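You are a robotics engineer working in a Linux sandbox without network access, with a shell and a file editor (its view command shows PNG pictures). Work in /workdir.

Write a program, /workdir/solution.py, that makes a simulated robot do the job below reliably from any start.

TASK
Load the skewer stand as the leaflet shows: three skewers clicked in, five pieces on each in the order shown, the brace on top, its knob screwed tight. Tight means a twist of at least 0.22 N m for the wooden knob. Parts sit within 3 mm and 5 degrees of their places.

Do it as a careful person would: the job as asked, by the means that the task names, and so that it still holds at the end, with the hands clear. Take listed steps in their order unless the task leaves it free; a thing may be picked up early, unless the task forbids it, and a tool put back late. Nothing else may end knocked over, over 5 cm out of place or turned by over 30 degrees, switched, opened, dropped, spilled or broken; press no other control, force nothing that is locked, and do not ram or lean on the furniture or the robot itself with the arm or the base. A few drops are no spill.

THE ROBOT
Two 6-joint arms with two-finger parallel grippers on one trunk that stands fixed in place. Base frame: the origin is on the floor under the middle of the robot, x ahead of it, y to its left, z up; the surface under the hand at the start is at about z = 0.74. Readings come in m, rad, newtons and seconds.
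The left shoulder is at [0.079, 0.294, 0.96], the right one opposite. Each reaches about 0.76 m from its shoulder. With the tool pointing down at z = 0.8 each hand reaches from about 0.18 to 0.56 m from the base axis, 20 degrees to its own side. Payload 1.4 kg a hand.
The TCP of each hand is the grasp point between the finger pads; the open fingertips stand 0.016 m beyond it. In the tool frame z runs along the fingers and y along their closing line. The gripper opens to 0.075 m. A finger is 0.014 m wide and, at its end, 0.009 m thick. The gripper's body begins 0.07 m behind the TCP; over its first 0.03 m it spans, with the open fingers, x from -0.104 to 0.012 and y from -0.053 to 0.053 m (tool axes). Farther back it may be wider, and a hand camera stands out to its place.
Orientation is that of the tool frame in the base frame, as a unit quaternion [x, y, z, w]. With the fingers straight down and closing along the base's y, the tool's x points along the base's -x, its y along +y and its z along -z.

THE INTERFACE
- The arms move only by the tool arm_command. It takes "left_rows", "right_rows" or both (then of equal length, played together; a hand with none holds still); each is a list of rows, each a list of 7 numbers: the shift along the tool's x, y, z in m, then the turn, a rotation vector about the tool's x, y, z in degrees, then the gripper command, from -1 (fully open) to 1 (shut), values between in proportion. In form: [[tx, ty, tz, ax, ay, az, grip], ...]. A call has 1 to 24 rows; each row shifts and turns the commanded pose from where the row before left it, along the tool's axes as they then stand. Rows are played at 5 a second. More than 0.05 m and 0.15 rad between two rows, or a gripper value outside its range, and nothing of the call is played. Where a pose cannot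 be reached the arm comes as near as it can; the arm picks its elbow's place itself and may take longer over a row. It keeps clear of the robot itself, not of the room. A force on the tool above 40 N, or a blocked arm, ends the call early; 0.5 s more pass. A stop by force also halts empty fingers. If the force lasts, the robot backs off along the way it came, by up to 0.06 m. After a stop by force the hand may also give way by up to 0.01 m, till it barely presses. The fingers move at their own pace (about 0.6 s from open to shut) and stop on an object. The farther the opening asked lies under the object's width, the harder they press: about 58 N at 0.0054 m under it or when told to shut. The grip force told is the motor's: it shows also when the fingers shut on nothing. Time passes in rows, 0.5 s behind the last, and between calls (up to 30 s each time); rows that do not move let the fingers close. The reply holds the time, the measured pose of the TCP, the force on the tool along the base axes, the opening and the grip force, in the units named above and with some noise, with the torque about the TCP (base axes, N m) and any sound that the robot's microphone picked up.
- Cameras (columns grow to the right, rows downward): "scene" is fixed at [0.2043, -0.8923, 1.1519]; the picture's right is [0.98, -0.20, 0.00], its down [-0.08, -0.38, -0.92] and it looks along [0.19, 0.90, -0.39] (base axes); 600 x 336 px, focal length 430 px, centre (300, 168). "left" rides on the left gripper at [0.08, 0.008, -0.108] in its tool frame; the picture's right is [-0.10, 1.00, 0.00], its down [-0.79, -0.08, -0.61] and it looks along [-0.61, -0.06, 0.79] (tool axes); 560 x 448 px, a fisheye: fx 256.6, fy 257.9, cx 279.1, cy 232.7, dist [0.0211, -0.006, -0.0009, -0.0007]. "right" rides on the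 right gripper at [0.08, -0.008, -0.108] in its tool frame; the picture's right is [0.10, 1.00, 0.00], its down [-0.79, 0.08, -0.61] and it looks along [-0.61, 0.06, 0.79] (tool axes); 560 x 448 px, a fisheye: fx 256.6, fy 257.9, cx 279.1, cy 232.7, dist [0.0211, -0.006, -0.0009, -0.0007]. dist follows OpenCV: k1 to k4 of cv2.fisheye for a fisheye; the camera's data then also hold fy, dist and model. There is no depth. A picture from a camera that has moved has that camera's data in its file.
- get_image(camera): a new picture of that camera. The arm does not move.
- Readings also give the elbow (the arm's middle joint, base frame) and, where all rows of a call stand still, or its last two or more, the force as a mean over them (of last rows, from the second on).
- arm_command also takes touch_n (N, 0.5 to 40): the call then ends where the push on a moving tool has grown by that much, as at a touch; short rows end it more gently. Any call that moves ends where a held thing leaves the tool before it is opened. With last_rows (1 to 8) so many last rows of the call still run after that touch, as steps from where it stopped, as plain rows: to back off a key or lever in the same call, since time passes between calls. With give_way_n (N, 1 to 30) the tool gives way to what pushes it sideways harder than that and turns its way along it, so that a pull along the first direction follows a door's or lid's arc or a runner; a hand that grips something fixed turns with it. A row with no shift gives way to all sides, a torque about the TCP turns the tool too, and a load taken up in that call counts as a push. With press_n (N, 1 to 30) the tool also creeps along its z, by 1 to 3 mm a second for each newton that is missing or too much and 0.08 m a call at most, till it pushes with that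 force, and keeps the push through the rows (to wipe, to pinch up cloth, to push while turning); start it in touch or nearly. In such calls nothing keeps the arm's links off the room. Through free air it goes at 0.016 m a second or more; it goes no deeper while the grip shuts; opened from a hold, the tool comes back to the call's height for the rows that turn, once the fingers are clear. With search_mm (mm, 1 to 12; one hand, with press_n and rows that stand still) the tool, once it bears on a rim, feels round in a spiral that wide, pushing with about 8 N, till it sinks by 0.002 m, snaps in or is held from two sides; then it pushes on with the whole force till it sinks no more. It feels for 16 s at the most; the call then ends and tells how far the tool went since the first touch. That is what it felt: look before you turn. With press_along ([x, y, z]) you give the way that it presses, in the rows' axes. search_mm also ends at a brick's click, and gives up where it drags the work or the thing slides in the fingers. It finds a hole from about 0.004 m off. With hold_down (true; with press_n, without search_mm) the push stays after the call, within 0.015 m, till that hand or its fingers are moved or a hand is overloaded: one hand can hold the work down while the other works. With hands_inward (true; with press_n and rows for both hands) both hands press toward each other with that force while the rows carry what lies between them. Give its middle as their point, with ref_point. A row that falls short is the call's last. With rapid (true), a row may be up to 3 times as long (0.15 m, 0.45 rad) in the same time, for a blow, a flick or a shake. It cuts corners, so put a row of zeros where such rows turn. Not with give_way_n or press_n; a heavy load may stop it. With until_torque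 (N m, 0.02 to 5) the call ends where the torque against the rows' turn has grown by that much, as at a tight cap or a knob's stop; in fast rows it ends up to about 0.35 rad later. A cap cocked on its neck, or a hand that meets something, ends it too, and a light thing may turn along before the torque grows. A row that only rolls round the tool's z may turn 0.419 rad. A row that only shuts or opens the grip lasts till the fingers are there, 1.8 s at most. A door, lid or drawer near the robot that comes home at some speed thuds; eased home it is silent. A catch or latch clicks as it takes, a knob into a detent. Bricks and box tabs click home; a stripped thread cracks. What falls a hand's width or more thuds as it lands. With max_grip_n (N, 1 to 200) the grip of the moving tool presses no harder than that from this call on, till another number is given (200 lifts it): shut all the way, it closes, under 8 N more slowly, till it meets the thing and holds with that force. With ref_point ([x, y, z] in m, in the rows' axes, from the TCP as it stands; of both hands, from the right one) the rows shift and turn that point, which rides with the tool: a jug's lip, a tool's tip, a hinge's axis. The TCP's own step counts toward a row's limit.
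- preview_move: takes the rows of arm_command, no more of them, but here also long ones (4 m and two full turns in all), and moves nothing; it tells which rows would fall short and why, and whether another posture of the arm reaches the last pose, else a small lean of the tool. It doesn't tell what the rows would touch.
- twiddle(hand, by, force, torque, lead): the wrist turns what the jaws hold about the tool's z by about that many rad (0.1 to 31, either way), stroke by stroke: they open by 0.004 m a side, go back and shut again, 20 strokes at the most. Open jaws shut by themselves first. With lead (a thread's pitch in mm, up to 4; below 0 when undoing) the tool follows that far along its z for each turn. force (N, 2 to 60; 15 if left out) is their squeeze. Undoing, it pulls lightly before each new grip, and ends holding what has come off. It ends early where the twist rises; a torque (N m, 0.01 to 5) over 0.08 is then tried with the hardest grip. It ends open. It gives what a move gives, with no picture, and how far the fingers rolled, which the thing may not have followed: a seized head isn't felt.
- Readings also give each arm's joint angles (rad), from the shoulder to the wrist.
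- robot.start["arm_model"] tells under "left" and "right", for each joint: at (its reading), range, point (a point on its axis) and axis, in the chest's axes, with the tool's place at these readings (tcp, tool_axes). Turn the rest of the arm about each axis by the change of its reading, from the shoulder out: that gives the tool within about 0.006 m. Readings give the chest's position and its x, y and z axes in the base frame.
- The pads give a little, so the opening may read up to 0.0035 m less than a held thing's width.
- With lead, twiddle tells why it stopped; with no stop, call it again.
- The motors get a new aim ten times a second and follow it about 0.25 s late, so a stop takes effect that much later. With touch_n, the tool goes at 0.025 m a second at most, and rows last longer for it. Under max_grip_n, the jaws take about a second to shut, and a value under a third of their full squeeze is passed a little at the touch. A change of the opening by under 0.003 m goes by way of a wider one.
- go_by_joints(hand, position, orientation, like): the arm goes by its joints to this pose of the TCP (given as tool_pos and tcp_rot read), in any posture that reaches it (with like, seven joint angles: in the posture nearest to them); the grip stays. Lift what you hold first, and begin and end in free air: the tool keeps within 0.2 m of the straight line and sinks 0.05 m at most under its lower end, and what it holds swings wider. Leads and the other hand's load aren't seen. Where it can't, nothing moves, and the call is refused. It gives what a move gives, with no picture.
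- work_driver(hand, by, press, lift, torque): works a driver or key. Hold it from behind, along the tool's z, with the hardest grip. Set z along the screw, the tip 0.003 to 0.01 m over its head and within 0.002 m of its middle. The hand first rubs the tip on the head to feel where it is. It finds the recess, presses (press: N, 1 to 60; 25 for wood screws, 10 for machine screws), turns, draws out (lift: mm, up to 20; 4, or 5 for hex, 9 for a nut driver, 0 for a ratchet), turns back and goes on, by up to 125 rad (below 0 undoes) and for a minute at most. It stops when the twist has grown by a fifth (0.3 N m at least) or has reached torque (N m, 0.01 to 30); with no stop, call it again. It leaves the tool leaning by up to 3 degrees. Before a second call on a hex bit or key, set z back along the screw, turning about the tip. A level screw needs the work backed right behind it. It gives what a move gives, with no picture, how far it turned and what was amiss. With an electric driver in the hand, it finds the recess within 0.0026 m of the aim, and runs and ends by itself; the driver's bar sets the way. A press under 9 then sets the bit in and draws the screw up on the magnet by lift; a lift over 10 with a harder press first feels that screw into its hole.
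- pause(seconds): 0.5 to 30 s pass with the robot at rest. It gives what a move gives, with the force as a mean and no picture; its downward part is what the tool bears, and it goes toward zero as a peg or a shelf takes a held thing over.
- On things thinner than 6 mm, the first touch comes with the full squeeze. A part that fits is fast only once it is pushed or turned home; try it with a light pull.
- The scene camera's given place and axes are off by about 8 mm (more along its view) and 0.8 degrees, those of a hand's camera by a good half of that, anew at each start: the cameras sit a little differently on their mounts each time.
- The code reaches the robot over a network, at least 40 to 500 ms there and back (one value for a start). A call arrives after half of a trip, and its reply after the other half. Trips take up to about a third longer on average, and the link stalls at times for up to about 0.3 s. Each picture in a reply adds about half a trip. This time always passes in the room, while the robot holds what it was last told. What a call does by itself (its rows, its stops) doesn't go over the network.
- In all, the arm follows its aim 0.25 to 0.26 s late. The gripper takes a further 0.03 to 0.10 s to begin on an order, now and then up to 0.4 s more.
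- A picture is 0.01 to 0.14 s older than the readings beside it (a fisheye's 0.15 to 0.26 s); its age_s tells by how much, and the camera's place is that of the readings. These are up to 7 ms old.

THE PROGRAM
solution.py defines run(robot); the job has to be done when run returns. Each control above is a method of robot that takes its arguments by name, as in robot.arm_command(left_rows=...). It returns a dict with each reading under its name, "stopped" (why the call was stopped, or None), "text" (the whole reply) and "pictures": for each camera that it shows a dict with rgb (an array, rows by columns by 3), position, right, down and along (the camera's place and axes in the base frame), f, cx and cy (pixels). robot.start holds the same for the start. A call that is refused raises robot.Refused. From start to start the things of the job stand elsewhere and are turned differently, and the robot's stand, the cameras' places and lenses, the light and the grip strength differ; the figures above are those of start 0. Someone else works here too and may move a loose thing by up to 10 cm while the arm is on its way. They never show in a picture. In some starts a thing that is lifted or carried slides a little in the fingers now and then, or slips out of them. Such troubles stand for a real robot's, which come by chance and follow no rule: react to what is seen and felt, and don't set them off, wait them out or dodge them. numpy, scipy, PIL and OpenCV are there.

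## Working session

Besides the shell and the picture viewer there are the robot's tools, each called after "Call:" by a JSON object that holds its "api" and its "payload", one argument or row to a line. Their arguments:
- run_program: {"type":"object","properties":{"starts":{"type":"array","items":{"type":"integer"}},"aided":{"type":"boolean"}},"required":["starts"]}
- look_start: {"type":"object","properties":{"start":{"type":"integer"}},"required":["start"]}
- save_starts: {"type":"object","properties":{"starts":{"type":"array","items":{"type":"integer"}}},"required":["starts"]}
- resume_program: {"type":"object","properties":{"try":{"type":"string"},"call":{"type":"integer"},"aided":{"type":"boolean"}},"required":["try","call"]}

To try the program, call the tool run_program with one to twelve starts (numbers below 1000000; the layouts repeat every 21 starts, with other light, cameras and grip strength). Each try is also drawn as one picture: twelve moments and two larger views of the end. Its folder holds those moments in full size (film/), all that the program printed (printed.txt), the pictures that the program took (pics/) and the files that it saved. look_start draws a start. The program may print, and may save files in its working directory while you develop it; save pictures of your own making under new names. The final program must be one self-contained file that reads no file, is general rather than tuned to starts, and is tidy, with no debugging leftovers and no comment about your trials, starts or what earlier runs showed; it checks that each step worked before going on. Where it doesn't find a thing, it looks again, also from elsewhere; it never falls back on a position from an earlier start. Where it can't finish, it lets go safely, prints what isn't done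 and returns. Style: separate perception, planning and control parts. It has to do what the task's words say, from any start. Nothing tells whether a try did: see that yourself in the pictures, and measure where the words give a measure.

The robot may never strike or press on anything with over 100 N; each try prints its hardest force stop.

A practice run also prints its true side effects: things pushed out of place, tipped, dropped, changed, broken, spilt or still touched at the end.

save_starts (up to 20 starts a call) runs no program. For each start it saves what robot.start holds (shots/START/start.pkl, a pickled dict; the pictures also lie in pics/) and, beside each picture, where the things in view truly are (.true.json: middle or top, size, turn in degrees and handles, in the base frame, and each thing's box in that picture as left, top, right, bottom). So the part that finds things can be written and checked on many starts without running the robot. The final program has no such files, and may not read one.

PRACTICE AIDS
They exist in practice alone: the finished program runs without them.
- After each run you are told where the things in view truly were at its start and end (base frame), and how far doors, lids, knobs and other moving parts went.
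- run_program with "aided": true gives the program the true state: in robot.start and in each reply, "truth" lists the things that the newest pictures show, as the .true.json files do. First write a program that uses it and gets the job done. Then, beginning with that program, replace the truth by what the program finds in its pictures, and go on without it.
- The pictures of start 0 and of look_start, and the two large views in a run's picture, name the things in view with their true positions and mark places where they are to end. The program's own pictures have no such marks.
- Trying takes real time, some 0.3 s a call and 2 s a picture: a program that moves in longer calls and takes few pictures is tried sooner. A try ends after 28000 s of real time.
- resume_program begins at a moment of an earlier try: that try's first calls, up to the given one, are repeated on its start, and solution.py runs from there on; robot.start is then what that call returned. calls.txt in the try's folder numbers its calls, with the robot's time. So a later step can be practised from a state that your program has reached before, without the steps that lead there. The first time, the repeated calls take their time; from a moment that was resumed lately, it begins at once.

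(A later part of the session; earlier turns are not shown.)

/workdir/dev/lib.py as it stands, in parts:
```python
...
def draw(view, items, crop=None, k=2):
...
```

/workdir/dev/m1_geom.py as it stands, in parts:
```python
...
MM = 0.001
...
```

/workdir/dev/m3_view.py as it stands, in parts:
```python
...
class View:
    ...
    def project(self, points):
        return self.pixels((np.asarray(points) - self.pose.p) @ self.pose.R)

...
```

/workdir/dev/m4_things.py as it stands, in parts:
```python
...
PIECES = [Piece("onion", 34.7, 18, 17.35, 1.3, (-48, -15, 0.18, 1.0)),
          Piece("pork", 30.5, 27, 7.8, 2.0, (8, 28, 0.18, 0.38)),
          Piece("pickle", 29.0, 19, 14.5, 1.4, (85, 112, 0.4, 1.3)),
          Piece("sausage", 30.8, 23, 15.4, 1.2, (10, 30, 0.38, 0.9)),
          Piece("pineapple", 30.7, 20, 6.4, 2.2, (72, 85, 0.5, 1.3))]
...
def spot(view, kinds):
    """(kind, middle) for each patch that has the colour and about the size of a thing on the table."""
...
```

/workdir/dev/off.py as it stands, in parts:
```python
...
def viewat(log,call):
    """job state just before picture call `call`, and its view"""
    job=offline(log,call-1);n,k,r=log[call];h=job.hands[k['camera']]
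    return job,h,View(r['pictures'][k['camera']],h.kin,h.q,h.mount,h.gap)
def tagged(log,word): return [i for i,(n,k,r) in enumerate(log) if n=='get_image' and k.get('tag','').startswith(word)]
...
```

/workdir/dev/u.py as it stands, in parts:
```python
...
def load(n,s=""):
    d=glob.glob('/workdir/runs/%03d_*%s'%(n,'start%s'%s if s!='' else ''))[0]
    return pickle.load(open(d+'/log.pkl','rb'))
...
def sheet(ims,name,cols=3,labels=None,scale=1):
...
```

```bash
cd /workdir/dev; cat m6_arm.py; cat rec.py off.py
```

```text
# ======================================================================================
# Control
# ======================================================================================

class Arm:
    """Drives one arm along joint paths, making up for the friction in its joints.

    The joints' commanded angles can't be read: aim is an estimate of them, and doubt its variance.
    """

    DEAD_BAND = np.array([5, 11, 11, 7, 7, 6]) * 1e-3
    WIDEST = 0.075

    def __init__(self, robot, side, readings):
        self.robot, self.side, self.readings = robot, side, readings
        self.kin = Kinematics(readings["arm_model"][side], np.array(readings["chest position"], float))
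        self.aim, self.doubt = self.q, np.full(6, 0.005 ** 2)
        self.opening = self.WIDEST
        self.heard = ""

    def read(self, name):
        return np.array(self.readings[f"{self.side}_{name}"], float)

    @property
    def q(self):
        return self.read("joint angles")[self.kin.joints]

    @property
    def gap(self):
        return float(self.read("finger_gap"))

    def send(self, steps, **options):
        """Plays steps (shift and turn in the tool's axes) with the present opening; returns why it was stopped, or None."""
        grip, rows = float(np.clip(1 - 2 * self.opening / self.WIDEST, -1, 1)), []
        for shift, spin in np.reshape(steps, (-1, 2, 3)):
            count = 1 + int(max(norm(shift) / 0.049, norm(spin) / 0.148))
            rows += [[*map(float, np.r_[turn(-spin * i / count) @ shift, spin / DEG] / count), grip] for i in range(count)]
        for first in range(0, len(rows), 24):
            reply = self.robot.arm_command(**{self.side + "_rows": rows[first:first + 24]}, **options)
            self.readings.update(reply)
            self.heard += " ".join(line for line in reply["text"].splitlines() if line.startswith("heard"))
            for line in reply["text"].splitlines():  #DEV
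                if not line.startswith(('left_', 'right_', 'chest', 'left j', 'right j', 'clock')): print('    >', self.robot.n, line[:110])  #DEV
            if reply["stopped"]:
                return reply["stopped"]
        return None

    def jaws(self, opening, **options):
        self.opening = opening
        self.send(np.zeros(6), **options)

    def paced(self, path, stride):
        """The path cut into rows of at most stride, with a gentle start and end."""
        dense = np.vstack([np.linspace(a, b, 8, endpoint=False) for a, b in zip(path, path[1:])] + [path[-1]])
        tool = self.kin.forward(dense)
        swing = norm(turn_vector(np.swapaxes(tool.R[:-1], 1, 2) @ tool.R[1:]))
        cost = np.r_[0, np.cumsum(np.maximum(norm(np.diff(tool.p, axis=0)) / stride, swing / 0.12) + 1e-9)]
        count = int(np.ceil(cost[-1] + 1.2)) if cost[-1] > 0.3 else 1
        pace = np.ones(count)
        pace[0], pace[-1] = 0.5, 0.3
        at = np.cumsum(pace) / pace.sum() * cost[-1]
        return np.stack([np.interp(at, cost, joint) for joint in dense.T], 1)

    def follow(self, goals, touching=False, **options):
        """Takes the joint readings through goals, one a row; returns why it was stopped, or None.

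        A joint moves only once its aim leads it by the dead band, so the aims run ahead of the goals.
        """
        for part in np.array_split(goals, -(-len(goals) // 22)):
            at, aims, run = self.q, [self.aim], np.zeros(6)
            lead, short = self.aim - at, abs(part[-1] - at) < 0.02
            for goal in part:
                step = (goal - at) * (abs(goal - at) > 1e-3)
                at, run = at + step, step + run * (np.sign(step) * run >= 0)
                lead = np.sign(run) * np.maximum(0.9 * self.DEAD_BAND, np.sign(run) * lead * short)
                aims.append(at + lead)
            aimed = self.kin.forward(np.array(aims + aims[-1:]))
            steps = aimed[:-1].inverse() @ aimed[1:]
            stopped = self.send(np.hstack([steps.p, turn_vector(steps.R)]), **options)
            if stopped:
                self.lose_aim(aimed.p)
                return stopped
            self.aim = aims[-1]
            if not touching:
                self.correct_aim(lead, abs(run) > 0.03)
        return None

    def lose_aim(self, path):
        """A stop leaves the aim on its path, next to the tool, and turned as the tool is."""
        line, here = np.vstack([np.linspace(a, b, 20) for a, b in zip(path, path[1:])]), self.kin.forward(self.q)
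        self.aim = self.kin.inverse(Pose(line[norm(line - here.p).argmin()], here.R))[0]
        self.doubt = np.full(6, 0.01 ** 2)

    def correct_aim(self, lead, moved):
        """In free air, a joint that has moved trails its aim by the dead band, and none by much more."""
        surprise = (self.q + lead - self.aim) * moved
        self.doubt = np.maximum(self.doubt + 0.001 ** 2, surprise ** 2 - 0.007 ** 2)
        gain = self.doubt / (self.doubt + 0.004 ** 2) * moved
        limit = 1.3 * self.DEAD_BAND + 0.006
        self.aim, self.doubt = np.clip(self.aim + gain * surprise, self.q - limit, self.q + limit), self.doubt * (1 - gain)


class Hand(Arm):
    """An arm with its camera and its load (a thing with its pose in the tool frame), moved in terms of true poses."""

    def __init__(self, robot, side, readings):
        super().__init__(robot, side, readings)
        tool = Pose(self.read("tool_pos"), Rotation.from_quat(self.read("tcp_rot")).as_matrix())
        self.mount = tool.inverse() @ camera_pose(readings["pictures"][side])
        self.load = None

    @property
    def tool(self):
        return self.kin.true_pose(self.q)

    @property
    def foot(self):
        """Where the lowest point on the load's axis is."""
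        return self.foot_at(self.q)

    def foot_at(self, q):
        return (self.kin.true_pose(q) @ self.load.pose).point(self.load.kind.foot)

    def grips(self, kind):
        return max(kind.width - 5 * MM, 0.4 * kind.width) < self.gap < kind.opening - 8 * MM

    def look(self):
        picture = self.robot.get_image(camera=self.side)["pictures"][self.side]
        return View(picture, self.kin, self.q, self.mount, self.gap)

    def past_the_load(self, view):
        """The view without what the jaws hold."""
        parts = self.load.kind.parts if self.load else []
        return view.without([(view.tool @ self.load.pose).points(1.05 * part.body) for part in parts])

    def spheres(self):
        if self.load is None:
            return hand_spheres(max(self.gap, self.opening))
        return np.vstack([hand_spheres(self.gap), carried_spheres(self.load.kind, self.load.pose)])

    def through(self, postures, stride=0.04):
        legs = zip([self.q, *postures], postures)
        return self.follow(np.vstack([self.paced(np.array(leg), stride) for leg in legs]))

    def line(self, goal, stride=0.015, **options):
        """Moves the tool straight toward goal, as far as it reaches; returns why it was stopped, or None."""
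        fractions = np.linspace(0, 1, 2 + int(norm(goal.p - self.tool.p) / 0.01))[1:]
        path, room = self.kin.readings_for(self.tool.toward(goal, fractions))
        path = path[np.minimum.accumulate(room) > 0.01]
        return self.follow(self.paced(np.vstack([self.q, path]), stride), **options) if len(path) else "out of reach"

    def spin(self, tool, centre, angle, sink=0.0, stride=0.02, **options):
        """Takes the tool from the pose tool round the vertical through centre, sinking by sink on the way."""
        share = np.linspace(0, 1, 3 + int(abs(angle) / 0.15))
        poses = Pose(centre - np.outer(share * sink, UP), about(2, share * angle)) @ tool.shifted(-centre)
        path, room = self.kin.readings_for(poses)
        path = path[np.minimum.accumulate(room) > 0.01]
        return self.follow(self.paced(path, stride), **options) if len(path) > 1 else "out of reach"

    def nudge(self, shift, twist):
        """Moves the load's foot sideways by a little and twists it, with the wrist alone, which is the most exact."""
        probes = self.q + np.vstack([np.zeros(6), np.eye(6)[3:] * 1e-4])
        turned = self.kin.true_pose(probes).R
        moved = np.c_[self.foot_at(probes)[:, :2], turn_vector(turned @ turned[0].T)[:, 2]]
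        weights = np.array([1, 1, 0.064 if twist else 0.002])
        step = np.linalg.lstsq((moved[1:] - moved[0]).T * 1e4 * weights[:, None], np.r_[shift[:2], twist] * weights, rcond=None)[0]
        self.follow(np.array([self.q + np.r_[0, 0, 0, step / max(1, abs(step).max() / 0.1)]]))

    def dipped(self, height):
        """The posture with the load's foot at height. Where the shoulder alone takes it nearly straight there,
        the other joints are left as they are, since every joint that moves adds to the error."""
        drop, way = self.foot[2] - height, self.foot_at(self.q + np.eye(6)[1] * 0.02) - self.foot
        if norm(way[:2]) < 0.35 * abs(way[2]):
            return self.q - np.eye(6)[1] * 0.02 * drop / way[2]
        return self.kin.readings_for(self.tool.shifted(-drop * UP))[0]

    def dip(self, height, **options):
        return self.follow(np.linspace(self.q, self.dipped(height), 4)[1:], **options)

    def aim_at(self, mouth, tolerance, yaw=None):
        """Sets the load, a little above mouth, so that a dip takes its foot there, turned to yaw if that matters."""
        for _ in range(6):
            if not 2.5 * MM < self.foot[2] - mouth[2] < 16 * MM:
                self.dip(mouth[2] + 7 * MM)
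            miss = (mouth - self.foot_at(self.dipped(mouth[2])))[:2]
            twist = 0.0 if yaw is None else wrap(yaw - bearing((self.tool @ self.load.pose).R[:, 0]), self.load.kind.symmetry)
            print('      aim', miss / MM, 'twist %.1f height %.1f' % (twist / DEG, (self.foot[2] - mouth[2]) / MM))  #DEV
            if norm(miss) < tolerance and abs(twist) < 0.7 * DEG:
                break
            self.nudge(miss, twist)

    def lower(self, mouth, depth, force):
        """Lowers the load's foot to depth below mouth, or till it meets the force; returns how deep it got."""
        self.line(self.tool.shifted(mouth - depth * UP - self.foot), touching=True, touch_n=force)
        print('    lowered %.1f of %.1f' % ((mouth[2] - self.foot[2]) / MM, depth / MM), 'off', (self.foot - mouth)[:2] / MM, 'F', self.read('contact_force'), 'gap %.1f' % (self.gap / MM))  #DEV
        return mouth[2] - self.foot[2]

    def wind_up(self, centre, torque):
        """Twists what the jaws hold clockwise by small steps; returns the torque that it bears, up to about torque."""
        resting = self.read("moment")[2]
        for _ in range(12):
            self.spin(self.tool, centre, -0.017, touching=True)
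            print('      twist %.2f' % (self.read("moment")[2] - resting), self.read("moment"), 'az %.1f' % (bearing(self.tool.R[:, 1]) / DEG))  #DEV
            if min(self.read("moment")[2], self.read("moment")[2] - resting) > torque:
                break
        return min(self.read("moment")[2], self.read("moment")[2] - resting)

# ---- development only ----
import pickle, time, glob as _glob, os as _os
KINDS_ = {k.name: k for k in PIECES + [SKEWER, BRACE, KNOB]}
def _enc(o):
    if isinstance(o, Pose): return ('@pose', o.p.copy(), o.R.copy())
    if isinstance(o, Kind): return ('@kind', o.name)
    if isinstance(o, Thing): return ('@thing', {k: _enc(v) for k, v in o.__dict__.items()})
    if isinstance(o, list): return [_enc(v) for v in o]
    if isinstance(o, dict): return {k: _enc(v) for k, v in o.items()}
    if isinstance(o, np.ndarray): return o.copy()
    return o
def _dec(o):
    if isinstance(o, tuple) and o and isinstance(o[0], str):
        if o[0] == '@pose': return Pose(o[1], o[2])
        if o[0] == '@kind': return KINDS_[o[1]]
        if o[0] == '@thing':
            t = Thing.__new__(Load if 'taken' in o[1] else Thing); t.__dict__ = _dec(o[1]); return t
    if isinstance(o, list): return [_dec(v) for v in o]
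    if isinstance(o, dict): return {k: _dec(v) for k, v in o.items()}
    return o
def snapshot(job):
    return dict(scene=job.scene and _enc(job.scene.__dict__),
                hands={s: _enc({**{k: v for k, v in h.__dict__.items() if k not in ('robot', 'readings', 'kin')}, 'error': h.kin.error, 'q': h.q, 'gap': h.gap}) for s, h in job.hands.items()})
def restore(job, snap):
    job.scene = Scene.__new__(Scene); job.scene.__dict__ = _dec(snap['scene'])
    for s, h in job.hands.items():
        d = _dec(snap['hands'][s]); h.kin.error = d.pop('error'); d.pop('q'); d.pop('gap'); h.__dict__.update(d)
class Rec:
    def __init__(s, robot):
        s._r=robot; s.start=robot.start; s.Refused=robot.Refused; s.log=[('start',{},robot.start)]; s.tag=''; s.n=0; s.job=None
    def __getattr__(s,n):
        f=getattr(s._r,n)
        def g(**k):
            s.n+=1
            snap=s.job and snapshot(s.job)
            r=f(**k); s.log.append((n,dict(k,tag=s.tag,snap=snap),r)); return r
        return g
    def save(s):
        s.log.append(('end',dict(snap=s.job and snapshot(s.job)),{}))
        pickle.dump(s.log,open('log.pkl','wb'))
def resumed(robot, folder, call):
    """A job in the state it had after the given call of an earlier try."""
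    log=pickle.load(open('/workdir/runs/%s/log.pkl'%folder,'rb'))
    now=robot.start; robot.start=log[0][2]; job=Job(robot); readings=job.hands['left'].readings
    for n,k,r in log[1:call+1]:
        if 'clock' in r: readings.update(r)
    restore(job,log[call+1][1]['snap']); robot.log=log[:call+1]; robot.n=call; robot.job=job
    return job
_follow=Arm.follow
def _logged(self,goals,*p,**o):
    a=(self.q,self.aim-self.q,self.doubt.copy());r=_follow(self,goals,*p,**o)
    self.robot.log[-1][1]['follow']=(self.side,*a,goals,self.q,self.aim-self.q);return r
Arm.follow=_logged
np.set_printoptions(suppress=True,precision=2,linewidth=200)
_run=run
_init=Job.__init__
def _job_init(self,robot):
    _init(self,robot); robot.job=self
Job.__init__=_job_init
def main(robot): _run(robot)
def run(robot):
    robot=Rec(robot)
    try: main(robot)
    finally: robot.save()
# offline job from a log: job=offline(log, call)
from lib import *
exec(compile(open('/workdir/dev/rec.py').read(),'rec.py','exec'))
class Fake:
    def __init__(s,log): s.start=log[0][2]; s.tag=''
def offline(log,call):
    job=Job(Fake(log));readings=job.hands['left'].readings
    for n,k,r in log[1:call+1]:
        if 'clock' in r: readings.update(r)
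    restore(job,log[call+1][1]['snap']);return job
def viewat(log,call):
    """job state just before picture call `call`, and its view"""
    job=offline(log,call-1);n,k,r=log[call];h=job.hands[k['camera']]
    return job,h,View(r['pictures'][k['camera']],h.kin,h.q,h.mount,h.gap)
def tagged(log,word): return [i for i,(n,k,r) in enumerate(log) if n=='get_image' and k.get('tag','').startswith(word)]
np.set_printoptions(suppress=True,precision=3,linewidth=200)
enc,dec=_enc,_dec
def cached(s):
    import pickle
    d,e=pickle.load(open('/workdir/dev/cache/scene_%d.pkl'%s,'rb'));S=Scene.__new__(Scene);S.__dict__=_dec(d)
    K,M=setup(load(7,0))
    for k in K: K[k].error=e[k]
    return K,S
```

```bash
cd /workdir/dev; cat m7_job.py
```

```text
# ======================================================================================
# The job
# ======================================================================================

# Hand, place, azimuth and tilt (degrees) of the poses from which the table is surveyed.
LOOKOUTS = [("left", 0.28, 0.26, 1.0, -10, 0), ("right", 0.30, -0.40, 0.99, 0, 0), ("right", 0.44, -0.34, 0.98, 20, 12),
            ("right", 0.42, -0.12, 0.99, 45, 15), ("right", 0.30, -0.17, 1.0, 15, 0), ("right", 0.27, -0.27, 0.90, 35, 10),
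            ("right", 0.27, -0.42, 0.99, -15, 0), ("left", 0.46, 0.22, 0.98, -10, 15), ("left", 0.48, 0.20, 0.87, -30, 25),
            ("left", 0.31, 0.14, 0.87, -40, 12), ("left", 0.30, 0.10, 0.99, -40, 10), ("left", 0.40, 0.0, 0.99, -45, 22)]
# Changes of the joint angles by which further rounds see the table from elsewhere.
VARIATIONS = np.array([[0, 0, 0, 0, 0, 0], [0.12, -0.05, 0, -0.2, 0, 0.15], [-0.12, -0.1, -0.1, 0.1, 0, -0.15]])
PARKS = {"left": Pose([0.28, 0.36, 0.99], leaning(0.0, 0.0)), "right": Pose([0.27, -0.42, 0.99], leaning(-15 * DEG, 0.0))}

# How a kind is handled: the grip force, how exactly it is aimed, how far aside it is tried next,
# the force that counts as a touch, and how far beyond its place it is pushed.
Handling = collections.namedtuple("Handling", "grip tolerance aside touch push")
HANDLING = {**{kind: Handling(25, 1.2 * MM, 3 * MM, 9, 0) for kind in PIECES},
            SKEWER: Handling(200, 0.8 * MM, 2.5 * MM, 15, 15 * MM),
            BRACE: Handling(200, 0.6 * MM, 1.2 * MM, 8, 5 * MM),
            KNOB: Handling(200, 0.6 * MM, 1.6 * MM, 8, 4 * MM)}
CLEARANCE = 7 * MM
PITCH = 1.25 * MM
TIGHT = 0.33
PATIENCE = 20


class Setback(Exception):
    """A step that didn't work and has to be begun anew."""


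class Surprise(Setback):
    """A setback after which the whole table has to be looked over again."""


class Job:
    def __init__(self, robot):
        readings = dict(robot.start)
        self.robot = robot  #DEV
        self.hands = {side: Hand(robot, side, readings) for side in ("left", "right")}
        self.kins = {side: hand.kin for side, hand in self.hands.items()}
        self.lookouts = [(self.hands[side], self.kins[side].inverse(Pose(place, leaning(azimuth * DEG, tilt * DEG)))[0])
                         for side, *place, azimuth, tilt in LOOKOUTS]
        self.variations = itertools.cycle(VARIATIONS)
        self.scene, self.tight = None, False

    # ---- The steps in their order ----

    def work(self):
        self.survey()
        self.load_stand()

    def load_stand(self):
        tries = collections.Counter()
        while not self.tight:
            kind = self.scene.next_kind or KNOB
            tries[kind] += 1
            if tries[kind] > PATIENCE:
                raise Setback(f"no headway with the {kind.name}")
            try:
                self.advance()
            except Setback as setback:
                print(f"Setback with the {kind.name}: {setback}")
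                self.recover(isinstance(setback, Surprise))

    def advance(self):
        """Moves one thing, as a rule onto the stand; when all are there, tightens the knob."""
        scene, kind = self.scene, self.scene.next_kind
        hand = next((hand for hand in self.hands.values() if hand.load), None)
        if hand:
            self.bring(hand, open_goals(scene, kind) if hand.load.kind is SKEWER else table_goals(scene, hand.load.kind))
        elif kind is None:
            self.tighten()
        else:
            transfer = next_transfer(self.kins, scene, kind)
            if transfer is None:
                raise Surprise("there is no way to take it" if scene.of_kind(kind) else "it isn't to be seen")
            print('[%d %.0fs]' % (self.robot.n, self.hands['left'].readings['clock']), transfer.thing.kind.name, transfer.side, transfer.thing.pose.p / MM, 'to', transfer.end.p / MM, 'cost %.2f' % transfer.cost, 'tilt %.0f hold %.0f' % (angle_between(transfer.grasp.axis, -UP) / DEG, np.arcsin(-transfer.hold.R[2, 0]) / DEG))  #DEV
            self.pick(self.hands[transfer.side], transfer)
            self.bring(self.hands[transfer.side], [transfer.goal])

    def recover(self, look_round):
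        """Gets the hands clear after a setback, and forgets a load that has gone."""
        for hand in self.hands.values():
            if hand.load and not hand.grips(hand.load.kind):
                hand.load, look_round = None, True
            if min(Obstacles(self.scene).arm_gaps(hand.kin, hand.q, hand.spheres())) < 0.01:
                hand.line(hand.tool.shifted(0.02 * UP), touch_n=15)
        if look_round:
            self.search()

    def finish(self):
        """Puts down whatever is still held and takes the hands away."""
        for hand in self.hands.values():
            with contextlib.suppress(Setback):
                if hand.load:
                    self.bring(hand, table_goals(self.scene, hand.load.kind, lying=hand.load.kind is SKEWER))
            with contextlib.suppress(Setback):
                self.park(hand)

    def not_done(self):
        if self.scene is None:
            return ["everything"]
        lacking = [f"{self.scene.lacking(kind)} x {kind.name}" for kind in WANTED if self.scene.lacking(kind)]
        return lacking + ["tightening the knob"] * (not self.tight)

    # ---- Looking ----

    def survey(self):
        """Looks the table over with both hands, and from that finds the cameras' and the arms' errors and the scene."""
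        for variation in VARIATIONS:
            views = []
            for hand, posture in self.lookouts:
                hand.through([posture + variation / 3])
                views.append(hand.look())
            for hand in self.hands.values():
                own = [view for view in views if view.kin is hand.kin]
                hand.mount = fit_mount(own)
                for view in own:
                    view.remount(hand.mount)
            stand, boards = calibrate(views) or (None, {})
            if len(boards) == len(BOARD_SIZES):
                self.scene = Scene(views, stand, boards)
                print('survey', self.robot.n, 'stand', stand.p / MM, {k.name: len(self.scene.of_kind(k)) for k in WANTED})  #DEV
                return
        raise Setback("the stand and the boards weren't found")

    def search(self):
        """Looks the table over again, each time from other places, and finds the stand and all loose things anew."""
        views, variation = [], next(self.variations)
        for hand, posture in sorted(self.lookouts, key=lambda lookout: lookout[0].side):
            with contextlib.suppress(Setback):
                hand.opening = hand.opening if hand.load else hand.WIDEST
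                self.travel(hand, self.clear_posture(hand, posture + variation))
                self.robot.tag = 'search'  #DEV
                views.append(hand.past_the_load(hand.look()))
        if views:
            self.scene.follow_stand(views)
            self.scene.take_stock(views)
        print('search', self.robot.n, len(views), {k.name: len(self.scene.of_kind(k)) for k in WANTED})  #DEV

    def clear_posture(self, hand, posture):
        """The posture, or one a little higher at which the hand is well clear of everything."""
        postures, room = hand.kin.readings_for(hand.kin.true_pose(posture).shifted(np.outer([0, 0.03, 0.06], UP)))
        clear = (room > 0.03) & (np.min(Obstacles(self.scene).arm_gaps(hand.kin, postures, hand.spheres()), 0) > 0.025)
        if not clear.any():
            raise Setback("there is no room to look from there")
        return postures[clear.argmax()]

    def see_stand(self, hand, view):
        stand = self.scene.stand_in(hand.past_the_load(view))
        if stand is None:
            raise Surprise("the stand doesn't show as it should")
        return stand

    def see_load(self, hand, view):
        """Updates how the load sits in the jaws."""
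        self.check(hand)
        fit = fit_in_hand(view, hand.load)
        print('    in hand', (view.tool.inverse().point(fit.pose.p) - hand.load.taken.p) / MM, fit.x[3:] / DEG, 'agree %.2f' % fit.agreement)  #DEV
        if fit.agreement > 0.25:
            hand.load.pose = view.tool.inverse() @ fit.pose

    # ---- Moving ----

    def check(self, hand, stopped=None):
        if hand.load and not hand.grips(hand.load.kind):
            raise Surprise("it slipped out of the jaws")
        if stopped:
            raise Setback(stopped)

    def move(self, hand, posture):
        for margin in (0.028, 0.016, 0.008):
            way = route(hand.kin, hand.q, posture, Obstacles(self.scene), hand.spheres(), margin)
            if way is not None:
                return self.check(hand, hand.through(way, 1.5 * margin))
        raise Setback("no free way")

    def park(self, hand):
        if norm(hand.tool.p - PARKS[hand.side].p) > 0.03:
            self.move(hand, hand.kin.readings_for(PARKS[hand.side])[0])

    def travel(self, hand, posture):
        """Moves a hand through free air, with the other one out of the way."""
        for other in self.hands.values():
            if other is not hand:
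                self.park(other)
        self.move(hand, posture)

    # ---- Taking ----

    def pick(self, hand, transfer):
        scene, thing, kind = self.scene, transfer.thing, transfer.thing.kind
        thing.pose = kind.like(thing.pose, transfer.grasp @ transfer.hold.inverse())
        hold = thing.pose.inverse() @ transfer.grasp
        hand.opening = kind.opening
        self.travel(hand, hand.kin.readings_for(backed_off(transfer.grasp, HOVER))[0])
        self.robot.tag = 'hover ' + kind.name  #DEV
        view = hand.look()
        scene.update(view)
        if thing in scene.loose:
            scene.examine(view, thing)
        if thing not in scene.loose:
            raise Setback("it isn't where it was")
        grasp = thing.pose @ hold
        moved = norm(grasp.p - transfer.grasp.p) > 0.015 or angle_between(grasp.axis, transfer.grasp.axis) > 15 * DEG
        if moved or np.isinf(grasping(hand.kin, Obstacles(scene, [thing]), kind, grasp[None], -LEAST)[0]):
            raise Setback("it lies otherwise than it seemed")
        self.reach(hand, thing, hold)
        held = hand.tool.inverse() @ thing.pose
        hand.jaws(0, max_grip_n=HANDLING[kind].grip)
        print('    gap %.1f' % (hand.gap / MM), 'held', (held.p - hold.inverse().p) / MM)  #DEV
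        if not hand.grips(kind):
            hand.jaws(kind.opening)
            hand.line(backed_off(hand.tool, HOVER))
            raise Setback("the jaws missed it")
        hand.load = Load(kind, squared(kind, held, hand.gap))
        scene.loose.remove(thing)
        self.check(hand, hand.line(hand.tool.shifted(LIFT * UP)))

    def reach(self, hand, thing, hold):
        """Brings the open jaws round a thing."""
        self.check(hand, hand.line(backed_off(thing.pose @ hold, 0.022)))
        touched = hand.line(thing.pose @ hold, touch_n=12)
        self.robot.tag = 'at ' + thing.kind.name  #DEV
        fit = refit(hand.look(), thing.kind, thing.pose, (2, 2, 1, 1, 1, 1) if thing.kind is SKEWER else (2, 2, 2, 1.5, 1.5, 3))
        print('    at', fit.x[:3] / MM, fit.x[3:] / DEG, 'agree %.2f' % fit.agreement, 'err', (hand.tool.p - (fit.pose @ hold).p) / MM)  #DEV
        if fit.agreement > 0.25:
            thing.pose = fit.pose
        if fit.agreement > 0.25 and norm(hand.tool.p - (thing.pose @ hold).p) > 2.5 * MM:
            touched = hand.line(Pose((thing.pose @ hold).p, hand.tool.R), touch_n=12)
        if fit.agreement < 0.25 or norm(hand.tool.p - (thing.pose @ hold).p) > 7 * MM:
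            hand.line(backed_off(hand.tool, HOVER))
            raise Setback(touched or "it isn't between the jaws")

    # ---- Placing ----

    def bring(self, hand, goals):
        """Takes the load to the best of the goals and leaves it there."""
        kind, obstacles, hold = hand.load.kind, Obstacles(self.scene), hand.load.pose.inverse()
        for least in (LEAST, -2 * LEAST):
            options = [(*(column[0] for column in placing(hand.kin, obstacles, kind, hold[None], goal, least)), goal)
                       for goal in goals]
            first, last, cost, goal = min(options, key=lambda option: option[2], default=(None, None, np.inf, None))
            if np.isfinite(cost):
                break
        else:
            raise Setback("it can't be put there as it is held")
        self.travel(hand, hand.kin.readings_for(first @ hold)[0])
        if goal.seat is None:
            self.set_down(hand, last)
        else:
            self.fit_on(hand, goal, (last.p - (self.scene.stand @ goal.seat).p)[2])

    def let_go(self, hand):
        kind, hand.load = hand.load.kind, None
        hand.jaws(kind.opening)
        self.check(hand, hand.line(backed_off(hand.tool, 0.04)))

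    def set_down(self, hand, pose):
        kind = hand.load.kind
        self.robot.tag = 'set down ' + kind.name  #DEV
        self.see_load(hand, hand.look())
        for _ in range(2):
            if (hand.tool @ hand.load.pose).p[2] > pose.p[2] + 4 * MM:
                hand.line(pose.shifted(-3 * MM * UP) @ hand.load.pose.inverse(), touching=True, touch_n=8)
        self.check(hand)
        print('    set down', ((hand.tool @ hand.load.pose).p - pose.p) / MM)  #DEV
        self.scene.loose.append(Thing(kind, rested(kind, pose)))
        self.let_go(hand)

    def align(self, hand, goal, aside):
        """Sets the load's foot over its mate, or by aside (away from the camera, to its right) beside it; returns that place."""
        kind = hand.load.kind
        tolerance = HANDLING[kind].tolerance
        for _ in range(5):
            self.robot.tag = 'over ' + kind.name  #DEV
            view = hand.look()
            self.see_load(hand, view)
            seat = self.see_stand(hand, view) @ goal.seat
            ahead = unit((hand.foot - view.pose.p) * [1, 1, 0])
            mouth = seat.point((goal.mouth - goal.seat.p[2]) * UP) + aside @ [ahead, np.cross(ahead, UP)]
            pose, miss = hand.tool @ hand.load.pose, mouth - hand.foot_at(hand.dipped(mouth[2]))
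            yaw = bearing(seat.R[:, 0]) if kind is BRACE else None
            print('    miss', miss[:2] / MM, 'height %.1f lean %.1f' % ((hand.foot - mouth)[2] / MM, angle_between(pose.axis, UP) / DEG))  #DEV
            lean = angle_between(pose.axis, UP) > (5 if kind in PIECES else 3) * DEG
            if lean or hand.foot[2] - mouth[2] > 16 * MM or norm(miss[:2]) > 7 * MM:
                R = turn_onto(pose.axis, UP) @ pose.R
                R = R if yaw is None else about(2, wrap(yaw - bearing(R[:, 0]), kind.symmetry)) @ R
                self.check(hand, hand.line(Pose(mouth + CLEARANCE * UP - kind.foot, R) @ hand.load.pose.inverse()))
                hand.aim_at(mouth, 2 * tolerance, yaw)
            else:
                hand.aim_at(mouth, tolerance, yaw)
                if norm(miss[:2]) < 4 * tolerance:
                    break
        return mouth

    def fit_on(self, hand, goal, rise):
        """Puts the load on its mate, lets go of it at rise above its seat, and sees that it is there."""
        scene, kind = self.scene, hand.load.kind
        depth = goal.mouth - goal.seat.p[2] - kind.foot[2] - rise
        for aside in np.array([(0, 0), (0, 0), (1, 0), (-1, 0), (0, 1), (0, -1)]) * HANDLING[kind].aside:
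            mouth = self.align(hand, goal, aside)
            entered = self.enter(hand, mouth, depth)
            self.check(hand)
            if entered:
                break
            hand.load = Load(kind, hand.load.pose, bumped=True)
            hand.line(hand.tool.shifted((mouth[2] + CLEARANCE + 3 * MM - hand.foot[2]) * UP))
        else:
            raise Setback("it doesn't go on")
        thing = Thing(kind, goal.seat.shifted(rise * UP * (kind is KNOB)))
        scene.fitted.append(thing)
        hand.heard = ""
        self.let_go(hand)
        self.robot.tag = 'done ' + kind.name  #DEV
        if "pop" in hand.heard or not scene.shows(hand.look(), thing):
            scene.fitted.remove(thing)
            if not kind.skin:
                scene.loose.append(Thing(kind, scene.stand @ thing.pose))
            raise Surprise("it didn't stay in its place")

    def enter(self, hand, mouth, depth):
        """Lowers the load onto its mate; returns whether it went on. Friction in the arm may feign a touch."""
        kind, handling = hand.load.kind, HANDLING[hand.load.kind]
        hand.heard = ""
        hand.dip(mouth[2] - 6 * MM, touching=True)
        print('    dipped %.1f' % ((mouth[2] - hand.foot[2]) / MM), 'off', (hand.foot - mouth)[:2] / MM, 'F', hand.read('contact_force'))  #DEV
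        if kind is KNOB:
            return self.start_thread(hand, mouth)
        reached = -np.inf
        for _ in range(4):
            before, force = reached, handling.touch * (1.7 if reached > 7 * MM else 1)
            reached = hand.lower(mouth, depth + handling.push, force)
            if self.is_home(hand, reached - depth) or reached < before + 1.5 * MM:
                break
        return self.is_home(hand, reached - depth) or kind in PIECES and reached > kind.height + 4 * MM

    @staticmethod
    def is_home(hand, beyond):
        if hand.load.kind is SKEWER:
            return "snap" in hand.heard or "click" in hand.heard
        return beyond > (-8 * MM if hand.load.kind in PIECES else -3.5 * MM)

    def start_thread(self, hand, mouth):
        """Turns the knob under a light push; returns whether it has sunk onto the stud."""
        before, tool = hand.foot[2], hand.tool.shifted(mouth - (LEAD_IN + 3 * MM) * UP - hand.foot)
        hand.spin(tool, mouth, -110 * DEG, touching=True)
        after = hand.foot[2]
        print('    thread: below mouth %.1f then %.1f' % ((mouth[2] - before) / MM, (mouth[2] - after) / MM), hand.read('contact_force'))  #DEV
        if before - after > 3.5 * MM or mouth[2] - after > 4.5 * MM:
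            return True
        hand.line(hand.tool.shifted(0.011 * UP), touching=True)
        print('    pulled %.1f' % ((hand.foot[2] - after) / MM), hand.read('contact_force'))  #DEV
        if hand.foot[2] - after < 3 * MM:
            hand.line(hand.tool.shifted(-MM * UP), touching=True)
            return True
        hand.spin(hand.tool, mouth, 110 * DEG)
        return False

    # ---- Tightening ----

    def tighten(self):
        """Screws the knob down stroke by stroke, and measures the twist that it bears."""
        scene, knob = self.scene, self.scene.fitted[-1]
        planned = (scene.stand @ knob.pose).p
        stroke = best_stroke(self.kins, scene, planned)
        if stroke is None:
            raise Setback("no hand can turn it")
        hand, first, angle = self.hands[stroke[0]], *stroke[1:]
        hand.opening = KNOB.opening
        self.travel(hand, hand.kin.readings_for(first.shifted(0.02 * UP))[0])
        self.robot.tag = 'tighten'  #DEV
        view = hand.look()
        centre = (self.see_stand(hand, view) @ knob.pose).p
        first = first.shifted(centre - planned)
        print('[%d] tighten' % self.robot.n, hand.side, 'angle %.2f tilt %.0f' % (angle, angle_between(first.axis, -UP) / DEG), centre / MM)  #DEV
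        self.check(hand, hand.line(first))
        for _ in range(int(44 / angle) + 1):
            hand.jaws(0, max_grip_n=200)
            if not hand.grips(KNOB):
                scene.fitted.remove(knob)
                break
            sink = np.clip(knob.pose.p[2] + KNOB.foot[2] - BRACE_TOP, 0, PITCH * angle / (2 * np.pi))
            stopped = hand.spin(first, centre, -angle, sink, touching=True, until_torque=0.3)
            print('    stroke', (hand.tool.p - TABLE * UP) / MM, 'F', hand.read('contact_force'), 'M', hand.read('moment'))  #DEV
            first, knob.pose = first.shifted(-sink * UP), knob.pose.shifted(-sink * UP)
            self.tight = bool(stopped) and hand.wind_up(centre, TIGHT) > TIGHT
            if self.tight:
                hand.spin(hand.tool, centre, 0.005)
                break
            hand.jaws(KNOB.opening)
            back = (bearing(first.R[:, 1]) - bearing(hand.tool.R[:, 1]) + 0.3) % (2 * np.pi) - 0.3
            hand.spin(Pose(centre, about(2, -back)) @ first.shifted(-centre), centre, back, stride=0.04)
        hand.jaws(KNOB.opening)
        hand.line(hand.tool.shifted(0.025 * UP))
        self.robot.tag = 'tight'  #DEV
        hand.look()  #DEV
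        if not self.tight:
            raise (Surprise if scene.lacking(KNOB) else Setback)("it doesn't get tight")


def run(robot):
    job = Job(robot)
    try:
        job.work()
    except (Setback, robot.Refused) as trouble:
        print(f"Giving up: {trouble}")
    if job.scene:
        job.finish()
    print("Not done: " + ", ".join(job.not_done()) if job.not_done() else "The stand is loaded and its knob is tight.")
```

```bash
cd /workdir/dev; cat lib.py u.py sh.py t30.py t33.py build.sh; ls ../runs/020_start53 ../runs/020_start53/film; grep -n "stops so far" ../runs/020_start44/printed.txt | awk '{print $NF, $0}' | cut -c1-150 | uniq -w2 | head
```

```text
import glob as _g
for _f in sorted(_g.glob('/workdir/dev/m[0-9]*.py')): exec(compile(open(_f).read(),_f,'exec'))
from u import *
import time
np.set_printoptions(suppress=True,precision=3,linewidth=200)
def setup(log):
    st=log[0][2];K={s:Kinematics(st['arm_model'][s],np.array(st['chest position'])) for s in ('left','right')};M={}
    for s in K:
        M[s]=Pose(st[s+'_tool_pos'],Rotation.from_quat(st[s+'_tcp_rot']).as_matrix()).inverse()@camera_pose(st['pictures'][s])
    return K,M
def mkview(p,K,M):
    s=p['side'];q=np.array(p['state'][s+'_joint angles'])[K[s].joints]
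    v=View(p,K[s],q,M[s],p['state'][s+'_finger_gap']);v.side=s;v.tag=p.get('tag');v.truth=p.get('truth');return v
def draw(view, items, crop=None, k=2):
    im = cv2.resize(view.image.astype(np.uint8), None, fx=k, fy=k, interpolation=cv2.INTER_CUBIC)
    for uv, col in items:
        for u in np.atleast_2d(uv):
            if np.all(np.abs(u)<5000): cv2.circle(im, (int((u[0] + .5) * k), int((u[1] + .5) * k)), 1 if k>1 else 0, col, -1)
    if crop is not None:
        x, y, r = [int(c * k) for c in crop]; im = cv2.getRectSubPix(im, (2 * r, 2 * r), (x, y))
    else: im=im[:350*k]
    return im
def overlay(v,pose,parts,reach=2):
    P,e,n,ok=trace(v,pose,parts,reach)
    return [(v.project(pose.points(P)),(0,255,255)),(e[ok],(255,0,0))]
def calibrated(log,n=99):
    K,M=setup(log);P=pics(log)
    for sd in K:
        V=[mkview(p,K,M) for p in P[:n] if p['side']==sd and p['state'][sd+'_finger_gap']>0.07]
        if V: M[sd]=fit_mount(V[:6])
    V=[mkview(p,K,M) for p in P[:n]]
    res=calibrate(V)
    return K,M,res,V+[mkview(p,K,M) for p in P[n:]]
import pickle,glob,cv2,numpy as np
def load(n,s=""):
    d=glob.glob('/workdir/runs/%03d_*%s'%(n,'start%s'%s if s!='' else ''))[0]
    return pickle.load(open(d+'/log.pkl','rb'))
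def pics(log):
    out=[];st=dict(log[0][2])
    for n,k,r in log[1:]:
        if n=='get_image':
            p=dict(r['pictures'][k['camera']]);p['tag']=k.get('tag');p['side']=k['camera'];p['state']=dict(st);p['truth']=r.get('truth');out.append(p)
        elif 'clock' in r: st.update(r)
    return out
def sheet(ims,name,cols=3,labels=None,scale=1):
    ims=[np.ascontiguousarray(i[...,::-1]) for i in ims]
    if scale!=1: ims=[cv2.resize(i,None,fx=scale,fy=scale,interpolation=cv2.INTER_CUBIC if scale>1 else cv2.INTER_AREA) for i in ims]
    H=max(i.shape[0] for i in ims);W=max(i.shape[1] for i in ims)
    ims=[cv2.copyMakeBorder(i,0,H-i.shape[0],0,W-i.shape[1],0) for i in ims]
    if labels:
        for i,l in zip(ims,labels): cv2.putText(i,str(l),(3,16),0,0.55,(0,255,255),1,cv2.LINE_AA)
    while len(ims)%cols: ims.append(ims[0]*0)
    cv2.imwrite(f'/workdir/v/{name}.png',np.vstack([np.hstack(ims[i:i+cols]) for i in range(0,len(ims),cols)]))
# sh.py run start first last [cols] [scale] [crop x0 y0 x1 y1]: contact sheet of the program's pictures
import sys
from u import *
r,s,a,b=map(int,sys.argv[1:5]);cols=int(sys.argv[5]) if len(sys.argv)>5 else 3;sc=float(sys.argv[6]) if len(sys.argv)>6 else 1
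c=list(map(int,sys.argv[7:11])) if len(sys.argv)>7 else [0,0,560,345]
P=pics(load(r,s));print(len(P));I=list(range(len(P)))[a:b]
sheet([P[i]['rgb'][c[1]:c[3],c[0]:c[2]] for i in I],'a',cols,['%d %s'%(i,P[i]['tag']) for i in I],sc)
from off import *
import sys
log=load(int(sys.argv[1]),sys.argv[2]);ims=[]
for c in map(int,sys.argv[3:]):
    job,h,v=viewat(log,c);S=job.scene;it=[];vv=v
    if h.load:
        kind=h.load.kind;f=fit_in_hand(v,Load(kind,getattr(h.load,'taken',h.load.pose),getattr(h.load,'bumped',False)))
        vv=v.without([f.pose.points(p.body) for p in kind.parts]);it=overlay(v,f.pose,kind.close_up(v,f.pose))
        print(c,'hand',f.x[:3]/MM,f.x[3:]/DEG,'%.2f'%f.agreement)
    g=fit_pose([vv],S.stand_parts(),S.stand,(4*MM,3*MM,0.5*DEG,1*DEG),(8,4,2,2))
    print(c,'stand',g.x[:3]/MM,g.x[3:]/DEG,'doubt',g.doubt[:3]/MM,'%.2f'%g.agreement)
    ims.append(draw(v,it+overlay(vv,g.pose,S.stand_parts()),None,2)[:,140:980])
sheet(ims,'a',2)
from off import *
from t23 import dry
import sys
for s in map(int,sys.argv[1:]):
    K,S=cached(s);t=time.time();print(s,' '.join(dry(K,S,False)),'%.0fs'%(time.time()-t),flush=True)
#!/bin/bash
# build.sh dev [extra dev files...]: modules + recorder + extras -> solution.py;  build.sh: the final program
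cd /workdir/dev
if [ $# -gt 0 ]; then shift; cat m[0-9]*.py rec.py "$@" > ../solution.py; else cat m[0-9]*.py | grep -v '#DEV$' > ../solution.py; fi
python -m py_compile ../solution.py && wc -l ../solution.py
../runs/020_start53:
calls.txt
film
film.png
log.pkl
pics
printed.txt
solution.py

../runs/020_start53/film:
00_0s.png
01_24s.png
02_74s.png
03_103s.png
04_131s.png
05_168s.png
06_212s.png
07_266s.png
08_347s.png
09_482s.png
10_611s.png
11_778s.png
1 144:    > 153 stops so far: 1
```

View /workdir/runs/020_start53/film.png

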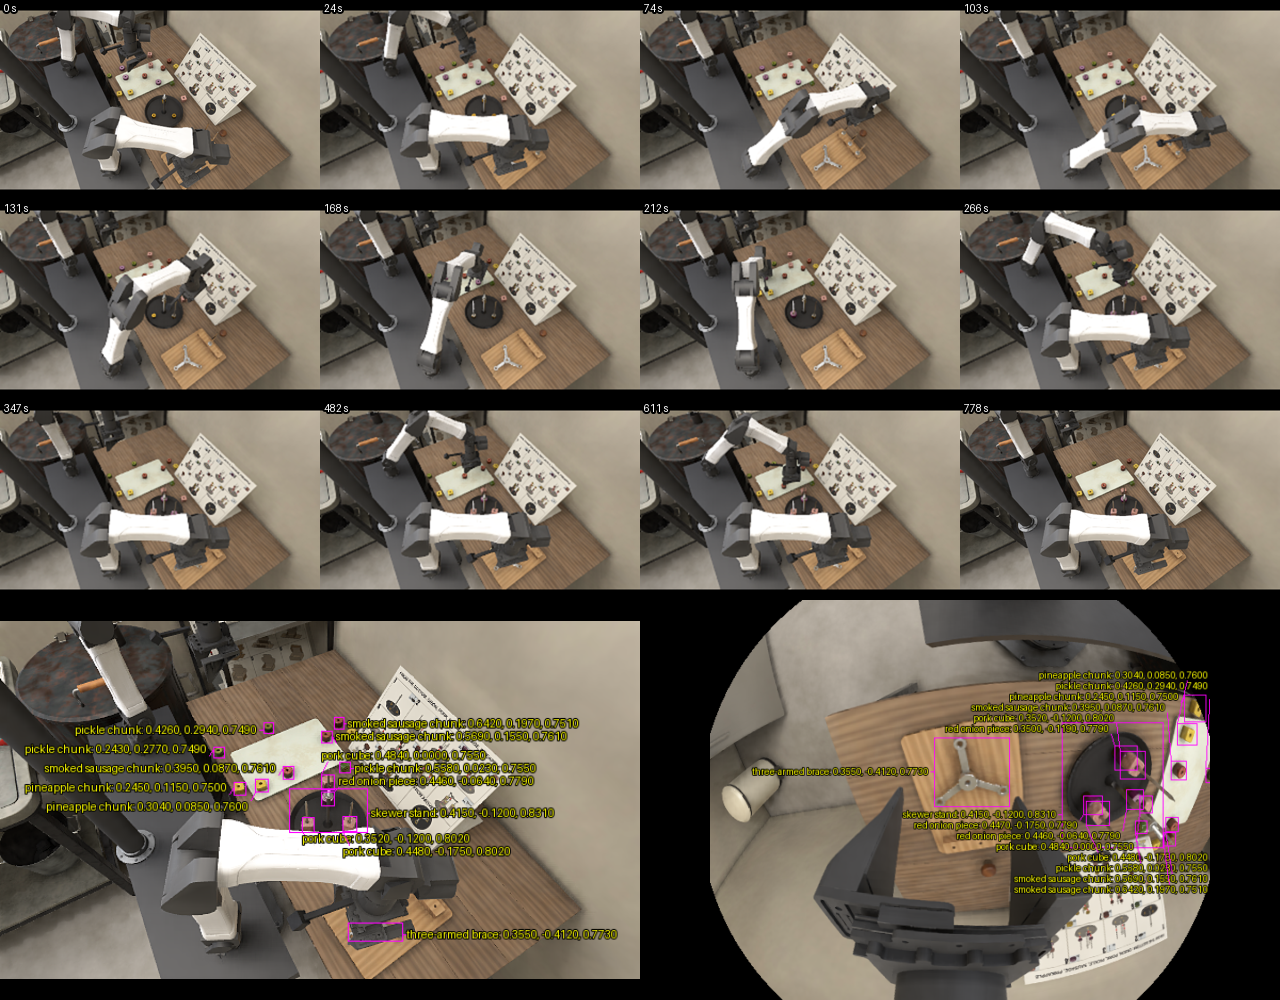

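```bash
cd /workdir/dev; cat > t40.py <<'E'
from off import *
import sys
log=load(20,53)
C=[c for c in tagged(log,'search') if 257<c<285];print(C, tagged(log,'hover pork'))
ims=[];L=[]
at=np.array([0.472,-0.006,0.755])
for c in C+[c for c in tagged(log,'hover pork') if c>190]:
    job,h,v=viewat(log,c);uv=v.project(at)
    if 0<uv[0]<560 and 0<uv[1]<400:
        ims.append(draw(v,[(uv,(0,255,255))],(uv[0],uv[1],50),3));L.append(c)
        x,y=uv.astype(int);print(c,h.side,uv,'hue %.0f chroma %.2f'%(np.median(v.hue[y-3:y+4,x-3:x+4]),np.median(v.chroma[y-3:y+4,x-3:x+4])),[(k.name,(a/MM).round()) for k,a in spot(v,[PIECES[1]])])
sheet(ims,'a',5,L)
E
python t40.py; sed -n 130,150p ../runs/020_start44/printed.txt | cut -c1-200
```

```text
[261, 263, 265, 267, 269, 271, 274, 276, 278, 280, 282, 284] [147, 167, 200, 259]
261 left [185.081 202.235] hue 15 chroma 0.26 [('pork', array([471.,  -1., 758.])), ('pork', array([ 477., -227.,  758.]))]
263 left [174.403  64.589] hue 16 chroma 0.26 [('pork', array([472.,  -4., 758.]))]
265 left [157.296 109.145] hue 20 chroma 0.34 [('pork', array([469.,  -5., 758.]))]
267 left [311.939 217.515] hue 17 chroma 0.31 [('pork', array([471., -10., 758.]))]
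269 left [340.165 160.121] hue 16 chroma 0.28 [('pork', array([474.,  -8., 758.])), ('pork', array([ 473., -238.,  758.]))]
271 left [388.925  38.421] hue 11 chroma 0.24 [('pork', array([474.,  -9., 758.])), ('pork', array([ 455., -217.,  758.]))]
274 right [472.051 201.999] hue 26 chroma 0.27 [('pork', array([ 465., -150.,  758.])), ('pork', array([462.,  -6., 758.]))]
276 right [447.924 152.159] hue 21 chroma 0.41 [('pork', array([337., -86., 758.])), ('pork', array([463.,  -9., 758.]))]
278 right [284.985  90.896] hue 15 chroma 0.31 [('pork', array([471.,  -3., 758.]))]
280 right [304.83  194.946] hue 15 chroma 0.30 [('pork', array([474.,  -4., 758.]))]
282 right [324.13  243.011] hue 9 chroma 0.34 []
284 right [507.031 176.444] hue 15 chroma 0.28 [('pork', array([359., -89., 758.])), ('pork', array([463., -24., 758.])), ('pork', array([ 468., -155.,  758.]))]
200 right [360.539 228.595] hue 15 chroma 0.38 [('pork', array([ 542., -114.,  758.])), ('pork', array([227.,  -9., 758.])), ('pork', array([472.,   2., 758.])), ('pork', array([416., 195., 758.]))]
259 left [276.69  162.802] hue 7 chroma 0.22 [('pork', array([475.,  -7., 758.]))]
    in hand [ 0.35  0.39 -0.68] [ 1.29  0.4  -1.02] agree 0.84
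    stand [-2.68  0.94  1.72] [-0.03  0.38 -0.22] agree 0.65
    miss [-2.92  0.29] height 3.6 lean 2.2
      aim [-2.92  0.29] twist 0.0 height 3.6
      aim [-0.94 -0.08] twist 0.0 height 5.1
    dipped 1.1 off [ 1.46 -0.32] F [ 0.5  0.2 -0.6]
    lowered 83.7 of 86.0 off [-0.16  0.86] F [ 0.2 -0.3  0.5] gap 34.1
    stand [-2.03 -1.09  0.52] [-0.06  0.47 -0.29] agree 0.72
    shows 0.9923489
[143 238s] onion left [684.62 194.68 748.41] to [503.02 -24.86 840.5 ] cost 2.77 tilt 44 hold 44
    afresh [-0.91  0.49  0.08] tilt 2 agree 0.82 against 0.82
    examine [-1.02  0.48  0.12] tilt 1 agree 0.82
    at [ 4.73  1.94 -2.89] [-1.2   6.15  0.58] agree 0.63 err [-3.64 -2.55  6.7 ]
    gap 33.9 held [-1.74 -1.41 -0.31]
    > 153 stops so far: 1
    > 153 stopped in row 13 (left hand): the arm was blocked; the commanded pose is now the measured one
Setback with the onion: stopped in row 13 (left hand): the arm was blocked; the commanded pose is now the measured one
    > 154 stops so far: 1
    > 155 stops so far: 1
    in hand [-3.01  1.02 -2.15] [  0.91 -10.3    1.23] agree 0.87
    > 157 stops so far: 1
```

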